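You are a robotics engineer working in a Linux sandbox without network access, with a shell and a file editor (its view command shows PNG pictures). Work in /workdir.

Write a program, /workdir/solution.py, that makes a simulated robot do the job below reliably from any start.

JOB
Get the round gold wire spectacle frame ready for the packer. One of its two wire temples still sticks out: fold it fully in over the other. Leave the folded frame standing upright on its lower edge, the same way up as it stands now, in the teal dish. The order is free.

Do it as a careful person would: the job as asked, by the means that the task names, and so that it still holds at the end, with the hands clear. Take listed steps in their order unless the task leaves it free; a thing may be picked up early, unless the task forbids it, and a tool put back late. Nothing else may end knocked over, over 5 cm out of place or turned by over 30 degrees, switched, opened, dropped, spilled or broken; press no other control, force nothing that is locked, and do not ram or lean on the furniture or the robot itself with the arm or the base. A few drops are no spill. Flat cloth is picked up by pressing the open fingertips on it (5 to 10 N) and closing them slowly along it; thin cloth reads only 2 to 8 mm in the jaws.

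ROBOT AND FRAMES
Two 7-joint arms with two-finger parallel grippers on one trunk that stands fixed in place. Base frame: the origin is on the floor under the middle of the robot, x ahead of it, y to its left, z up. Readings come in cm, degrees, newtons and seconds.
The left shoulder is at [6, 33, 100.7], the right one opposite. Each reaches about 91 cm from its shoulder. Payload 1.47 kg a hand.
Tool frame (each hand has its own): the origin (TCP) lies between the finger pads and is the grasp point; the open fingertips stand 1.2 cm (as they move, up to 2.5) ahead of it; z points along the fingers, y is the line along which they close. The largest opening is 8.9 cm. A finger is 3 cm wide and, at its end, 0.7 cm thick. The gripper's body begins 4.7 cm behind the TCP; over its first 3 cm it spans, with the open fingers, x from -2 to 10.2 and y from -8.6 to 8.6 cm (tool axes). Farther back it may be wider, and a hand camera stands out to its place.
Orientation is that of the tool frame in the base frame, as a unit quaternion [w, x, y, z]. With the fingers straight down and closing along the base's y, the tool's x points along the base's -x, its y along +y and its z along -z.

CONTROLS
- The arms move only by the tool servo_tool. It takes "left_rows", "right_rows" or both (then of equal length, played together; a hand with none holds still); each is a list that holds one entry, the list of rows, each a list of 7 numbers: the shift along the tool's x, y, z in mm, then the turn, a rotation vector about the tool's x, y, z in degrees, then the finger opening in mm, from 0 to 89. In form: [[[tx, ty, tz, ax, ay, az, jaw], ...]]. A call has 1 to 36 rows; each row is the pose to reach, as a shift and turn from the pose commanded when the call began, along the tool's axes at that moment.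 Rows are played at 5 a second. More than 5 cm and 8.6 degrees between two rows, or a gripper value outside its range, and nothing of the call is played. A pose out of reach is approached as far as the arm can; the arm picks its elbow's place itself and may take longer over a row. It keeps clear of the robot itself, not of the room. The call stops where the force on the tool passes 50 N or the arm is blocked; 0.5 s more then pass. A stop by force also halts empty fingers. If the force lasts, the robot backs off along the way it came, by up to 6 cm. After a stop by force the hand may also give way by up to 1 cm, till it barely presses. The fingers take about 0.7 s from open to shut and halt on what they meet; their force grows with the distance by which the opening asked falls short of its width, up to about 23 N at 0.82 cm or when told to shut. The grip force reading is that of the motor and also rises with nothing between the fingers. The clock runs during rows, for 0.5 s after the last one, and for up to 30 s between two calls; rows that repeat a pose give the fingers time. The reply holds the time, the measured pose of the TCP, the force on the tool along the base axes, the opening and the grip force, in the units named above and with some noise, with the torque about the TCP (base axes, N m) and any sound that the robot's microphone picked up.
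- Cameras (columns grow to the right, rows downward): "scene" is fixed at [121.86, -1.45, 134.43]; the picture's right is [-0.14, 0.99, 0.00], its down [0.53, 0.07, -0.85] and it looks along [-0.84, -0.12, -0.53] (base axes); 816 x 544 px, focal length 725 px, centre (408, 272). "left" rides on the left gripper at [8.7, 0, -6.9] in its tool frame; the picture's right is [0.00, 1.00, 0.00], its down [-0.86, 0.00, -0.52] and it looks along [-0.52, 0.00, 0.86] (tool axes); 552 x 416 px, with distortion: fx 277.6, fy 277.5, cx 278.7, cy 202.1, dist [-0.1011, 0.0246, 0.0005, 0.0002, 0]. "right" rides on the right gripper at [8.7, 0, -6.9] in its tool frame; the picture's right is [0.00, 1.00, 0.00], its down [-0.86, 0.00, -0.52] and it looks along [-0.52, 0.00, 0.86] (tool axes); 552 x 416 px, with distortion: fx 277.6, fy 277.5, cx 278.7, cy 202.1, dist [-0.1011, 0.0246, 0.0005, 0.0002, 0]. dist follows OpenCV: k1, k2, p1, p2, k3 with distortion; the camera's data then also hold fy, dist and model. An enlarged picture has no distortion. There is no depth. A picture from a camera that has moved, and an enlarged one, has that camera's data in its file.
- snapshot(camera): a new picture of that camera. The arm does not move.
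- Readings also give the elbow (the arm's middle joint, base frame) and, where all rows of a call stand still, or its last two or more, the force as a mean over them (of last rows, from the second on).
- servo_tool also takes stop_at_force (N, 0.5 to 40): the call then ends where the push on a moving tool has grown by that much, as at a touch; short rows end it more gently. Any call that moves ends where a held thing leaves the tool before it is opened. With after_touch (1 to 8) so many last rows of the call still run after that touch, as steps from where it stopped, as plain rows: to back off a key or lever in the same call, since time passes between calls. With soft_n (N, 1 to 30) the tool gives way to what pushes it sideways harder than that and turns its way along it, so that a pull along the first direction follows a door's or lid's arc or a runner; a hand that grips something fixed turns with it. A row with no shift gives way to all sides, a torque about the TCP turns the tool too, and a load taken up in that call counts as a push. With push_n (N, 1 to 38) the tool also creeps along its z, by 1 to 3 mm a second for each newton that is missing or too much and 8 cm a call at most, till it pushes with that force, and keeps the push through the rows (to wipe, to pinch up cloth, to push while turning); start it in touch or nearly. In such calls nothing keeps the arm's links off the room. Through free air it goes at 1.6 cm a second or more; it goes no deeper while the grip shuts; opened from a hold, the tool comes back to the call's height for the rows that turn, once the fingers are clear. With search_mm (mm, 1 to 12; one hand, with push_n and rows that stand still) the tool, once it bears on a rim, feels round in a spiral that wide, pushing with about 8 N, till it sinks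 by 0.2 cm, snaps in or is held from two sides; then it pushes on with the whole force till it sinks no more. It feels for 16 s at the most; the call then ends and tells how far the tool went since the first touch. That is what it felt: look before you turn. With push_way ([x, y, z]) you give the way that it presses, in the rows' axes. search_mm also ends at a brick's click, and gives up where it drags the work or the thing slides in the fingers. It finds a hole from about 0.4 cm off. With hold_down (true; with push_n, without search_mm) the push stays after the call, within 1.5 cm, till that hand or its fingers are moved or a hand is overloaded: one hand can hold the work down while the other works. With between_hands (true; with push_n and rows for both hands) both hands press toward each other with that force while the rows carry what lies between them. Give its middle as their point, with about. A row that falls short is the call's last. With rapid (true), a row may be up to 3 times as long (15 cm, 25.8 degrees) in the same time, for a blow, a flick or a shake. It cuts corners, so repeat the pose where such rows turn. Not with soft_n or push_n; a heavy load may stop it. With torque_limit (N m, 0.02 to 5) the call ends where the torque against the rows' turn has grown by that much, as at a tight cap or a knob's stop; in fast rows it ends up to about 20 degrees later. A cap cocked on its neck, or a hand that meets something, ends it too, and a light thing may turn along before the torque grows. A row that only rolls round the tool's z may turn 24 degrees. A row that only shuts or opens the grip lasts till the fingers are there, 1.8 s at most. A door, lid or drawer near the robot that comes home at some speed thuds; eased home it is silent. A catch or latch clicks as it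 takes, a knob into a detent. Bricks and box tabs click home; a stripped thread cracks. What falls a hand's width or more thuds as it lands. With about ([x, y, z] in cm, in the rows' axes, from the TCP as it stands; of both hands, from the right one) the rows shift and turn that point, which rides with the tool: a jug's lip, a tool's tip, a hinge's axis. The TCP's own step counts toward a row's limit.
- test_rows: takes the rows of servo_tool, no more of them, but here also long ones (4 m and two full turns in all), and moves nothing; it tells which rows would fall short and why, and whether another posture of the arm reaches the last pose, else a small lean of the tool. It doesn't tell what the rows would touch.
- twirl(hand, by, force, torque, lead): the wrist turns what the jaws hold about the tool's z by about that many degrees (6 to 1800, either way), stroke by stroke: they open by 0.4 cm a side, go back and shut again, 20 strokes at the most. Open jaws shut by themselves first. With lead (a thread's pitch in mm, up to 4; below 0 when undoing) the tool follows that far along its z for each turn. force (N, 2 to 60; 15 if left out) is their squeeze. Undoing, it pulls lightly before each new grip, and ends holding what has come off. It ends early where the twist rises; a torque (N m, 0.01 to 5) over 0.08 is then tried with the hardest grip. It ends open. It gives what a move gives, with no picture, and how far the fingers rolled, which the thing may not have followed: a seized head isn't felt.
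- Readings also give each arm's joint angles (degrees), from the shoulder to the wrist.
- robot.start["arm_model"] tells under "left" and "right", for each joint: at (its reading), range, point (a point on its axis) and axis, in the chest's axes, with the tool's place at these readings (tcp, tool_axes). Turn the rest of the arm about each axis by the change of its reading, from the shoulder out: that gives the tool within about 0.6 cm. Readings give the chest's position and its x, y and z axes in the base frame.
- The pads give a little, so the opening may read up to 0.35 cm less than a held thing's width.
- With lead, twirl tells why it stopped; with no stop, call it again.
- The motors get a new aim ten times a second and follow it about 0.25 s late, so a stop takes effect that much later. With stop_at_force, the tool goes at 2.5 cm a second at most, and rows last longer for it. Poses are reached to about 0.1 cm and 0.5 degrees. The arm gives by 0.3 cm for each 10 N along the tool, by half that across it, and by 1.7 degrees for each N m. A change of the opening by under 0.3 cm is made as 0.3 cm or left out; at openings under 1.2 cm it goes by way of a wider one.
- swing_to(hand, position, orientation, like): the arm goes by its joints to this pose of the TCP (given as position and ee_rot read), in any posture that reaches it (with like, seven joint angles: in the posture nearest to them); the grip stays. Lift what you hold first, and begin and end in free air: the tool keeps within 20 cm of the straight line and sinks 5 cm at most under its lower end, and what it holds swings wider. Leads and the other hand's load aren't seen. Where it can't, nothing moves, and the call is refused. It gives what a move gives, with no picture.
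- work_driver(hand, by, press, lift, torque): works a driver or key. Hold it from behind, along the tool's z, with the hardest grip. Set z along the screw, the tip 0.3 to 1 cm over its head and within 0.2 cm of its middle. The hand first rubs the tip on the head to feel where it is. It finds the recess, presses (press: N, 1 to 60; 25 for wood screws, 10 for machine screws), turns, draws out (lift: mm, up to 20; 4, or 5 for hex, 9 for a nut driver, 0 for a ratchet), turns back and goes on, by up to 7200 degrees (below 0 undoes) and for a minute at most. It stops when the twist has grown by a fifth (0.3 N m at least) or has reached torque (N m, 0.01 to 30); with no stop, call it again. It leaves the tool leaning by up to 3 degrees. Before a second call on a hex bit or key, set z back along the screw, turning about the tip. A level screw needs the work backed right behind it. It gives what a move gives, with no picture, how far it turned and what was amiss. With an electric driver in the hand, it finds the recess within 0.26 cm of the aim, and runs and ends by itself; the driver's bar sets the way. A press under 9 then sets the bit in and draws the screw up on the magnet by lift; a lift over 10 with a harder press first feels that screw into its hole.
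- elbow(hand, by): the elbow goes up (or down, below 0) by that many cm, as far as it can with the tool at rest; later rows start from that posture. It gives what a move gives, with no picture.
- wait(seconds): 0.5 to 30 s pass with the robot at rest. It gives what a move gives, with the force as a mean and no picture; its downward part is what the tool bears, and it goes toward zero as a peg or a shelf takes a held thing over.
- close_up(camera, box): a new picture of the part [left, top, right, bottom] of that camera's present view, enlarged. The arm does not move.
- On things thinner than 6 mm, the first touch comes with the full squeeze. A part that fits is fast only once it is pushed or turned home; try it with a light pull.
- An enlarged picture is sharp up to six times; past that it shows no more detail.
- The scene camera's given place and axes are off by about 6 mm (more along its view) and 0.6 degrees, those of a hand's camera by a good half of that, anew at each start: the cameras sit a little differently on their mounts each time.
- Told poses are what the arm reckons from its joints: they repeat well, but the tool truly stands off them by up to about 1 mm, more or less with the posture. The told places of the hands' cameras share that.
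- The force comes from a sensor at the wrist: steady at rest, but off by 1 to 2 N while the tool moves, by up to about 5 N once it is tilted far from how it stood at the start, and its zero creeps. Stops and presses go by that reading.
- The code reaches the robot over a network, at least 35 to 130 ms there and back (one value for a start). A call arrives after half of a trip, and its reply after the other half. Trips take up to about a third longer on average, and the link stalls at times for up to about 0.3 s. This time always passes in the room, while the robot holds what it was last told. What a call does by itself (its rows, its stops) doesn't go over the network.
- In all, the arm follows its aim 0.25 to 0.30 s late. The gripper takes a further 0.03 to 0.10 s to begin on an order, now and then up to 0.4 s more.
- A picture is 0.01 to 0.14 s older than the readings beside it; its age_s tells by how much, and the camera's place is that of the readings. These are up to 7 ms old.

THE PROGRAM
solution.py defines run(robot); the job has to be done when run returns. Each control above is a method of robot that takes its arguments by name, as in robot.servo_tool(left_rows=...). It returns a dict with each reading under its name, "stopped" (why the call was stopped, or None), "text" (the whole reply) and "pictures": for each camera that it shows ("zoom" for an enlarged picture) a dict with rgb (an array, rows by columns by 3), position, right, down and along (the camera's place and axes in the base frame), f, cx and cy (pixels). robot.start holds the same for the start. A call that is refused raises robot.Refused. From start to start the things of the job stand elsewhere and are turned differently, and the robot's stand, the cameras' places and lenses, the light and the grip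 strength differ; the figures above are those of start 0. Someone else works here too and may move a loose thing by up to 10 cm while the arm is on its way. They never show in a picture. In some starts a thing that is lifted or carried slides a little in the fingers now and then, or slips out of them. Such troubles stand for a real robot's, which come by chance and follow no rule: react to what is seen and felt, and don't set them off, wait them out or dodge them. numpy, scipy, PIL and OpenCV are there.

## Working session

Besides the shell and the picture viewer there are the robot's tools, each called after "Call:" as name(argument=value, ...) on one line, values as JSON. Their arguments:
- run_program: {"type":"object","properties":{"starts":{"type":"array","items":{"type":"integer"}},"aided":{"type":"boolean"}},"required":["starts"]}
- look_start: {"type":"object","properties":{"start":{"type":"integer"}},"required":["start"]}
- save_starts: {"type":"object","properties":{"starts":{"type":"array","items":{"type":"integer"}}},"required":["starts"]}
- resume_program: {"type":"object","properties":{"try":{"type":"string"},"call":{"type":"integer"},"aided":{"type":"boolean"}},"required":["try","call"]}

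Start 0 reads:
time: 0.0
left_position: [38.45, 7.44, 112.09]
left_ee_rot: [0.001, 0.0, 1.0, -0.002]
left_contact_force: [0.0, 0.0, 0.0]
left_wrist_torque: [0.0, 0.0, 0.0]
left_grip_width: 8.88
left_finger_force: 0.1
left_joint angles: [35.5, -11.9, 2.3, 104.3, 0.6, 87.4, -142.3]
left_elbow: [5.09, 33.4, 130.49]
right_position: [41.91, -33.09, 102.54]
right_ee_rot: [0.001, 0.001, 1.0, 0.0]
right_contact_force: [0.0, 0.0, 0.0]
right_wrist_torque: [0.0, 0.0, 0.0]
right_grip_width: 8.88
right_finger_force: 0.0
right_joint angles: [-59.6, -36.9, 46.1, 128.6, 26.1, 79.9, 155.3]
right_elbow: [1.78, -18.42, 126.32]
chest position: [0.0, 0.02, 100.71]
chest axes: [[1.0, -0.0002, 0.0], [0.0002, 1.0, 0.0], [0.0, 0.0, 1.0]]
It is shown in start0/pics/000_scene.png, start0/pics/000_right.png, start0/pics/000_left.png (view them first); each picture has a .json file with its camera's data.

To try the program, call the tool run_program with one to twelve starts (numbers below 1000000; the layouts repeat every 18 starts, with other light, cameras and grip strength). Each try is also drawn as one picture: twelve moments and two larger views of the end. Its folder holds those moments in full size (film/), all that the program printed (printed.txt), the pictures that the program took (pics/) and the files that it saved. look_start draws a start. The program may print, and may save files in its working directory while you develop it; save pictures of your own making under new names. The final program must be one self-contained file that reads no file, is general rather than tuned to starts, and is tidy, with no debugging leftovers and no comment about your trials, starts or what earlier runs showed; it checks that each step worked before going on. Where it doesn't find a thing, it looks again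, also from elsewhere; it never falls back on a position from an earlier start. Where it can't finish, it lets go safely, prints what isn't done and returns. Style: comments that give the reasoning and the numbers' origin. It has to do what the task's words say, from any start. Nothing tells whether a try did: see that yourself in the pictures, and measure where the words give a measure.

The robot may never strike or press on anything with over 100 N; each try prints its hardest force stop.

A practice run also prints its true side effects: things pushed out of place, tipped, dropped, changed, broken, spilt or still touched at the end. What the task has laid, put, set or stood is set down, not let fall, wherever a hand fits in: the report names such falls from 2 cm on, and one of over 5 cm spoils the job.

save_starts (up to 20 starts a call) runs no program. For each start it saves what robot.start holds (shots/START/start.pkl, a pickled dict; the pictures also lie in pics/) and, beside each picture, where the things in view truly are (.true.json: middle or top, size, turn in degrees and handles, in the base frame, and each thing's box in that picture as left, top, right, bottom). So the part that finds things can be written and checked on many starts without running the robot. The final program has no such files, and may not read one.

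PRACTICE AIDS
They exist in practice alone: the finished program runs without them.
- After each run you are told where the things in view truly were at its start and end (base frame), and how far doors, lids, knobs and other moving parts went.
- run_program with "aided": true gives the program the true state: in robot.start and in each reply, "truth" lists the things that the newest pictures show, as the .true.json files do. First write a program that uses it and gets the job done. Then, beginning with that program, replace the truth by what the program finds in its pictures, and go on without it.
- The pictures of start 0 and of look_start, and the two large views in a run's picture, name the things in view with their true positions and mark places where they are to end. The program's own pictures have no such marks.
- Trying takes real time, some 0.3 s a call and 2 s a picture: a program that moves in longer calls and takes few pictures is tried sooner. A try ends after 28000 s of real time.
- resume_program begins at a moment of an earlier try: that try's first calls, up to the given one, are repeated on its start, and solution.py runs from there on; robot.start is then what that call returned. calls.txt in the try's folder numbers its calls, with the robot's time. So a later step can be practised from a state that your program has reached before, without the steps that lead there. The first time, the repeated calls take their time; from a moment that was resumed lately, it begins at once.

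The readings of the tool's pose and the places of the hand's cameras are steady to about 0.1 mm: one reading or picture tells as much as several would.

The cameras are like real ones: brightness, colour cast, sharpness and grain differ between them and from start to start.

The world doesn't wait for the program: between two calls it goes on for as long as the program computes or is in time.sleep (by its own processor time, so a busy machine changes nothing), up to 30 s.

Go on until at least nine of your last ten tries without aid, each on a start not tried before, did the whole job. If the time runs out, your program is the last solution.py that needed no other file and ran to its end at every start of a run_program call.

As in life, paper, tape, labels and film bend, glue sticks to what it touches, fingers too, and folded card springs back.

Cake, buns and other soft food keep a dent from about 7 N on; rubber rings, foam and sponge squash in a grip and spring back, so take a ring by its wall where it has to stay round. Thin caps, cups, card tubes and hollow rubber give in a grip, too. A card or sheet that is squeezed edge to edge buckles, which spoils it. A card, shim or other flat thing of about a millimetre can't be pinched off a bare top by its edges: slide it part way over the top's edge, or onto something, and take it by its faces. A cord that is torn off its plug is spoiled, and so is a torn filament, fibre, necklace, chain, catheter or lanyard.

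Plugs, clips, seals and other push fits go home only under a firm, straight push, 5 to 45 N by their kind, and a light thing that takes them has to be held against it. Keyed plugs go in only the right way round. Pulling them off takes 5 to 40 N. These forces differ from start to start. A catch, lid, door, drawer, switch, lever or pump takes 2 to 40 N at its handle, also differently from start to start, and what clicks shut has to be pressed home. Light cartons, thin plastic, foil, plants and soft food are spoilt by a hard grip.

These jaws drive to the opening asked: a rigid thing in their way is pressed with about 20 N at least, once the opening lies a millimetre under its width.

```bash
cd /workdir; ls -laR . | head -50; cat start0/pics/*.json
```

```text
.:
total 16
drwxr-xr-x  4 agent agent 4096 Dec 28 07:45 .
drwxr-xr-x 22 root  root  4096 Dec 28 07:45 ..
drwxr-xr-x  2 agent agent 4096 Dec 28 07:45 pics
drwxr-xr-x  3 agent agent 4096 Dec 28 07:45 start0

./pics:
total 8
drwxr-xr-x 2 agent agent 4096 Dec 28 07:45 .
drwxr-xr-x 4 agent agent 4096 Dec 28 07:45 ..

./start0:
total 12
drwxr-xr-x 3 agent agent 4096 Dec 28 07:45 .
drwxr-xr-x 4 agent agent 4096 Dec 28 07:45 ..
drwxr-xr-x 2 agent agent 4096 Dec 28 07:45 pics

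./start0/pics:
total 1208
drwxr-xr-x 2 agent agent   4096 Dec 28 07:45 .
drwxr-xr-x 3 agent agent   4096 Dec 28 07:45 ..
-rw-r--r-- 1 agent agent    270 Jan  1  1970 000_left.json
-rw-r--r-- 1 agent agent 309275 Jan  1  1970 000_left.png
-rw-r--r-- 1 agent agent    273 Jan  1  1970 000_right.json
-rw-r--r-- 1 agent agent 252172 Jan  1  1970 000_right.png
-rw-r--r-- 1 agent agent    194 Jan  1  1970 000_scene.json
-rw-r--r-- 1 agent agent 650127 Jan  1  1970 000_scene.png
{"position": [29.74, 7.46, 118.89], "right": [0.002, 1.0, -0.0041], "down": [0.8555, 0.0004, 0.5179], "along": [0.5179, -0.0046, -0.8555], "f": 277.6, "cx": 278.7, "cy": 202.1, "fy": 277.5, "dist": [-0.1011, 0.0246, 0.0005, 0.0002, 0], "model": "radial", "age_s": 0.021}{"position": [33.24, -33.15, 109.38], "right": [0.0028, 1.0, -0.0007], "down": [0.8553, -0.002, 0.5182], "along": [0.5182, -0.0021, -0.8553], "f": 277.6, "cx": 278.7, "cy": 202.1, "fy": 277.5, "dist": [-0.1011, 0.0246, 0.0005, 0.0002, 0], "model": "radial", "age_s": 0.031}{"position": [121.86, -1.45, 134.43], "right": [-0.1408, 0.99, 0.0], "down": [0.5275, 0.075, -0.8462], "along": [-0.8378, -0.1191, -0.5328], "f": 724.7, "cx": 408.0, "cy": 272.0, "age_s": 0.021}
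```

View /workdir/start0/pics/000_scene.png

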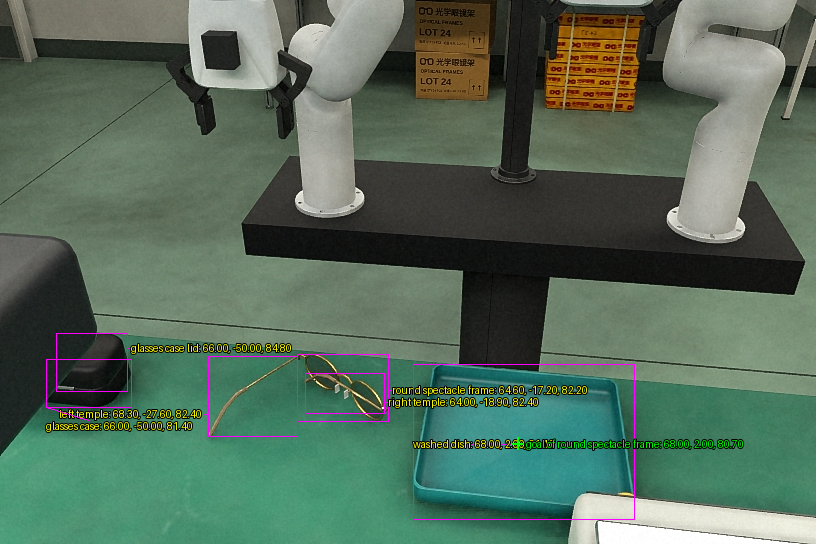

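View /workdir/start0/pics/000_right.png

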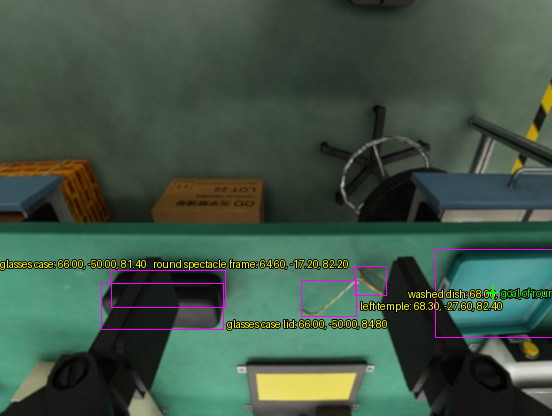

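View /workdir/start0/pics/000_left.png

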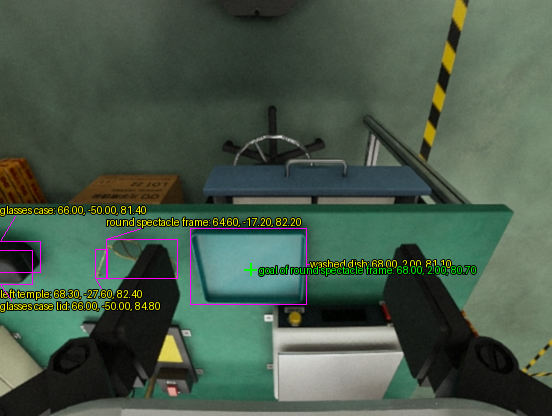

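Call:
save_starts(starts=[0,1,2,3,4,5,6,7,8,9,10,11,12,13,14,15,16,17])

```text
shots/0: start.pkl, pics/000_scene.true.json, pics/000_right.true.json, pics/000_left.true.json
shots/1: start.pkl, pics/000_scene.true.json, pics/000_right.true.json, pics/000_left.true.json
shots/2: start.pkl, pics/000_scene.true.json, pics/000_right.true.json, pics/000_left.true.json
shots/3: start.pkl, pics/000_scene.true.json, pics/000_right.true.json, pics/000_left.true.json
shots/4: start.pkl, pics/000_scene.true.json, pics/000_right.true.json, pics/000_left.true.json
shots/5: start.pkl, pics/000_scene.true.json, pics/000_right.true.json, pics/000_left.true.json
shots/6: start.pkl, pics/000_scene.true.json, pics/000_right.true.json, pics/000_left.true.json
shots/7: start.pkl, pics/000_scene.true.json, pics/000_right.true.json, pics/000_left.true.json
shots/8: start.pkl, pics/000_scene.true.json, pics/000_right.true.json, pics/000_left.true.json
shots/9: start.pkl, pics/000_scene.true.json, pics/000_right.true.json, pics/000_left.true.json
shots/10: start.pkl, pics/000_scene.true.json, pics/000_right.true.json, pics/000_left.true.json
shots/11: start.pkl, pics/000_scene.true.json, pics/000_right.true.json, pics/000_left.true.json
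shots/12: start.pkl, pics/000_scene.true.json, pics/000_right.true.json, pics/000_left.true.json
shots/13: start.pkl, pics/000_scene.true.json, pics/000_right.true.json, pics/000_left.true.json
shots/14: start.pkl, pics/000_scene.true.json, pics/000_right.true.json, pics/000_left.true.json
shots/15: start.pkl, pics/000_scene.true.json, pics/000_right.true.json, pics/000_left.true.json
shots/16: start.pkl, pics/000_scene.true.json, pics/000_right.true.json, pics/000_left.true.json
shots/17: start.pkl, pics/000_scene.true.json, pics/000_right.true.json, pics/000_left.true.json
```

```bash
cd /workdir; ls shots/0 shots/0/pics; cat shots/0/pics/000_scene.true.json; echo; python3 -c "
import pickle,pprint
d=pickle.load(open('shots/0/start.pkl','rb'))
for k,v in d.items():
    if k=='pictures':
        for c,p in v.items(): print(c,{a:(b.shape if a=='rgb' else b) for a,b in p.items()})
    else: print(k,':',v)
"; nproc; free -g; python3 -V; pip list 2>/dev/null
```

```text
shots/0:
pics
start.pkl

shots/0/pics:
000_left.json
000_left.png
000_left.true.json
000_right.json
000_right.png
000_right.true.json
000_scene.json
000_scene.png
000_scene.true.json
{"time_s": 0.0, "things": [{"name": "left temple", "centre": [68.3, -27.6, 82.4], "handles": [[67.2, -26.8, 83.2]], "moves": "turns", "axis": [0.0, 0.0, -1.0], "pivot": [61.3, -23.0, 83.2], "now": 90.0, "shut_open": [8.0, 90.0], "box": [208, 356, 297, 436]}, {"name": "round spectacle frame", "centre": [64.6, -17.2, 82.2], "size": [13.4, 1.2, 4.4], "yaw": -124.0, "tilt": 0, "foot_top_z": [80.0, 84.4], "box": [297, 354, 388, 421]}, {"name": "washed dish", "centre": [68.0, 2.0, 81.1], "size": [18.0, 20.0, 2.2], "yaw": 0.0, "tilt": 0, "foot_top_z": [80.0, 82.2], "box": [413, 364, 634, 519]}, {"name": "right temple", "centre": [64.0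, -18.9, 82.4], "handles": [[64.7, -17.8, 83.2]], "moves": "turns", "axis": [0.0, 0.0, 1.0], "pivot": [68.6, -11.9, 83.2], "now": 0.0, "shut_open": [0.0, 90.0], "box": [305, 373, 384, 413]}, {"name": "glasses case lid", "centre": [66.0, -50.0, 84.8], "handles": [[62.3, -50.0, 83.0]], "moves": "turns", "axis": [0.0, 1.0, 0.0], "pivot": [69.4, -50.0, 82.8], "now": -0.0, "shut_open": [0.0, 100.0], "box": [56, 333, 127, 391]}, {"name": "glasses case", "centre": [66.0, -50.0, 81.4], "size": [16.6, 6.6, 2.8], "yaw": -90.0, "tilt": 0, "foot_top_z": [80.0, 82.8], "box": [46, 359, 131, 407]}]}
stopped : None
text : time: 0.0
left_position: [38.45, 7.44, 112.09]
left_ee_rot: [0.001, 0.0, 1.0, -0.002]
left_contact_force: [0.0, 0.0, 0.0]
left_wrist_torque: [0.0, 0.0, 0.0]
left_grip_width: 8.88
left_finger_force: 0.1
left_joint angles: [35.5, -11.9, 2.3, 104.3, 0.6, 87.4, -142.3]
left_elbow: [5.09, 33.4, 130.49]
right_position: [41.91, -33.09, 102.54]
right_ee_rot: [0.001, 0.001, 1.0, 0.0]
right_contact_force: [0.0, 0.0, 0.0]
right_wrist_torque: [0.0, 0.0, 0.0]
right_grip_width: 8.88
right_finger_force: 0.0
right_joint angles: [-59.6, -36.9, 46.1, 128.6, 26.1, 79.9, 155.3]
right_elbow: [1.78, -18.42, 126.32]
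chest position: [0.0, 0.02, 100.71]
chest axes: [[1.0, -0.0002, 0.0], [0.0002, 1.0, 0.0], [0.0, 0.0, 1.0]]
time : 0.0
left_position : [38.45, 7.44, 112.09]
left_ee_rot : [0.001, 0.0, 1.0, -0.002]
left_contact_force : [0.0, 0.0, 0.0]
left_wrist_torque : [0.0, 0.0, 0.0]
left_grip_width : 8.88
left_finger_force : 0.1
left_joint angles : [35.5, -11.9, 2.3, 104.3, 0.6, 87.4, -142.3]
left_elbow : [5.09, 33.4, 130.49]
right_position : [41.91, -33.09, 102.54]
right_ee_rot : [0.001, 0.001, 1.0, 0.0]
right_contact_force : [0.0, 0.0, 0.0]
right_wrist_torque : [0.0, 0.0, 0.0]
right_grip_width : 8.88
right_finger_force : 0.0
right_joint angles : [-59.6, -36.9, 46.1, 128.6, 26.1, 79.9, 155.3]
right_elbow : [1.78, -18.42, 126.32]
chest position : [0.0, 0.02, 100.71]
chest axes : [[1.0, -0.0002, 0.0], [0.0002, 1.0, 0.0], [0.0, 0.0, 1.0]]
scene {'position': array([121.86,  -1.45, 134.43]), 'right': array([-0.1408,  0.99  ,  0.    ]), 'down': array([ 0.5275,  0.075 , -0.8462]), 'along': array([-0.8378, -0.1191, -0.5328]), 'f': 724.7, 'cx': 408.0, 'cy': 272.0, 'age_s': 0.021, 'rgb': (544, 816, 3)}
right {'position': array([ 33.24, -33.15, 109.38]), 'right': array([ 2.8e-03,  1.0e+00, -7.0e-04]), 'down': array([ 0.8553, -0.002 ,  0.5182]), 'along': array([ 0.5182, -0.0021, -0.8553]), 'f': 277.6, 'cx': 278.7, 'cy': 202.1, 'fy': 277.5, 'dist': array([-0.1011,  0.0246,  0.0005,  0.0002,  0.    ]), 'model': 'radial', 'age_s': 0.031, 'rgb': (416, 552, 3)}
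left {'position': array([ 29.74,   7.46, 118.89]), 'right': array([ 0.002 ,  1.    , -0.0041]), 'down': array([8.555e-01, 4.000e-04, 5.179e-01]), 'along': array([ 0.5179, -0.0046, -0.8555]), 'f': 277.6, 'cx': 278.7, 'cy': 202.1, 'fy': 277.5, 'dist': array([-0.1011,  0.0246,  0.0005,  0.0002,  0.    ]), 'model': 'radial', 'age_s': 0.021, 'rgb': (416, 552, 3)}
arm_model : {'left': {'at': [35.48, -11.9, 2.33, 104.32, 0.58, 87.42, -142.29], 'range': [[-175.0, 175.0], [-116.0, 118.0], [-175.0, 175.0], [-3.0, 181.0], [-175.0, 175.0], [-95.0, 178.0], [-175.0, 175.0]], 'point': [[6.0, 33.0, 0.0], [6.0, 33.0, 0.0], [1.08, 36.51, 28.67], [5.13, 33.35, 29.75], [32.41, 12.16, 36.05], [32.41, 12.16, 36.05], [38.43, 7.48, 26.37]], 'axis': [[0.0, 0.0, -1.0], [0.5804, 0.8143, 0.0], [0.168, -0.1197, -0.9785], [0.6124, 0.7905, 0.0084], [-0.7901, 0.6116, 0.0423], [0.6121, 0.7908, -0.0017], [-0.0011, 0.003, 1.0]], 'slides': [False, False, False, False, False, False, False], 'tcp': [38.45, 7.43, 11.39], 'tool_axes': [[-1.0, 0.0005, -0.0011], [0.0005, 1.0, -0.003], [0.0011, -0.003, -1.0]]}, 'right': {'at': [-59.57, -36.93, 46.13, 128.64, 26.14, 79.93, 155.35], 'range': [[-175.0, 175.0], [-116.0, 118.0], [-175.0, 175.0], [-3.0, 181.0], [-175.0, 175.0], [-95.0, 178.0], [-175.0, 175.0]], 'point': [[6.0, -33.0, 0.0], [6.0, -33.0, 0.0], [-2.92, -17.82, 23.42], [1.82, -18.41, 25.61], [34.99, -29.91, 26.5], [34.99, -29.91, 26.5], [41.9, -33.09, 16.81]], 'axis': [[0.0, 0.0, 1.0], [0.8623, 0.5064, 0.0], [-0.3043, 0.5181, 0.7993], [0.3058, 0.8479, -0.4332], [0.8947, -0.4115, -0.1739], [0.418, 0.9085, 0.0008], [0.0012, 0.0003, -1.0]], 'slides': [False, False, False, False, False, False, False], 'tcp': [41.92, -33.08, 1.83], 'tool_axes': [[-1.0, 0.001, -0.0012], [0.001, 1.0, 0.0003], [0.0012, 0.0003, -1.0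]]}}
2
               total        used        free      shared  buff/cache   available
Mem:               3           0           3           0           0           3
Swap:              0           0           0
Python 3.13.15
```

```bash
cd /workdir; mkdir -p my; python3 -c "
from PIL import Image
for k in range(3):
    W=Image.new('RGB',(816*2,544*3))
    for i in range(6):
        W.paste(Image.open(f'shots/{k*6+i}/pics/000_scene.png'),((i%2)*816,(i//2)*544))
    W.save(f'my/scenes{k}.png')
"
```

```text
(no output)
```

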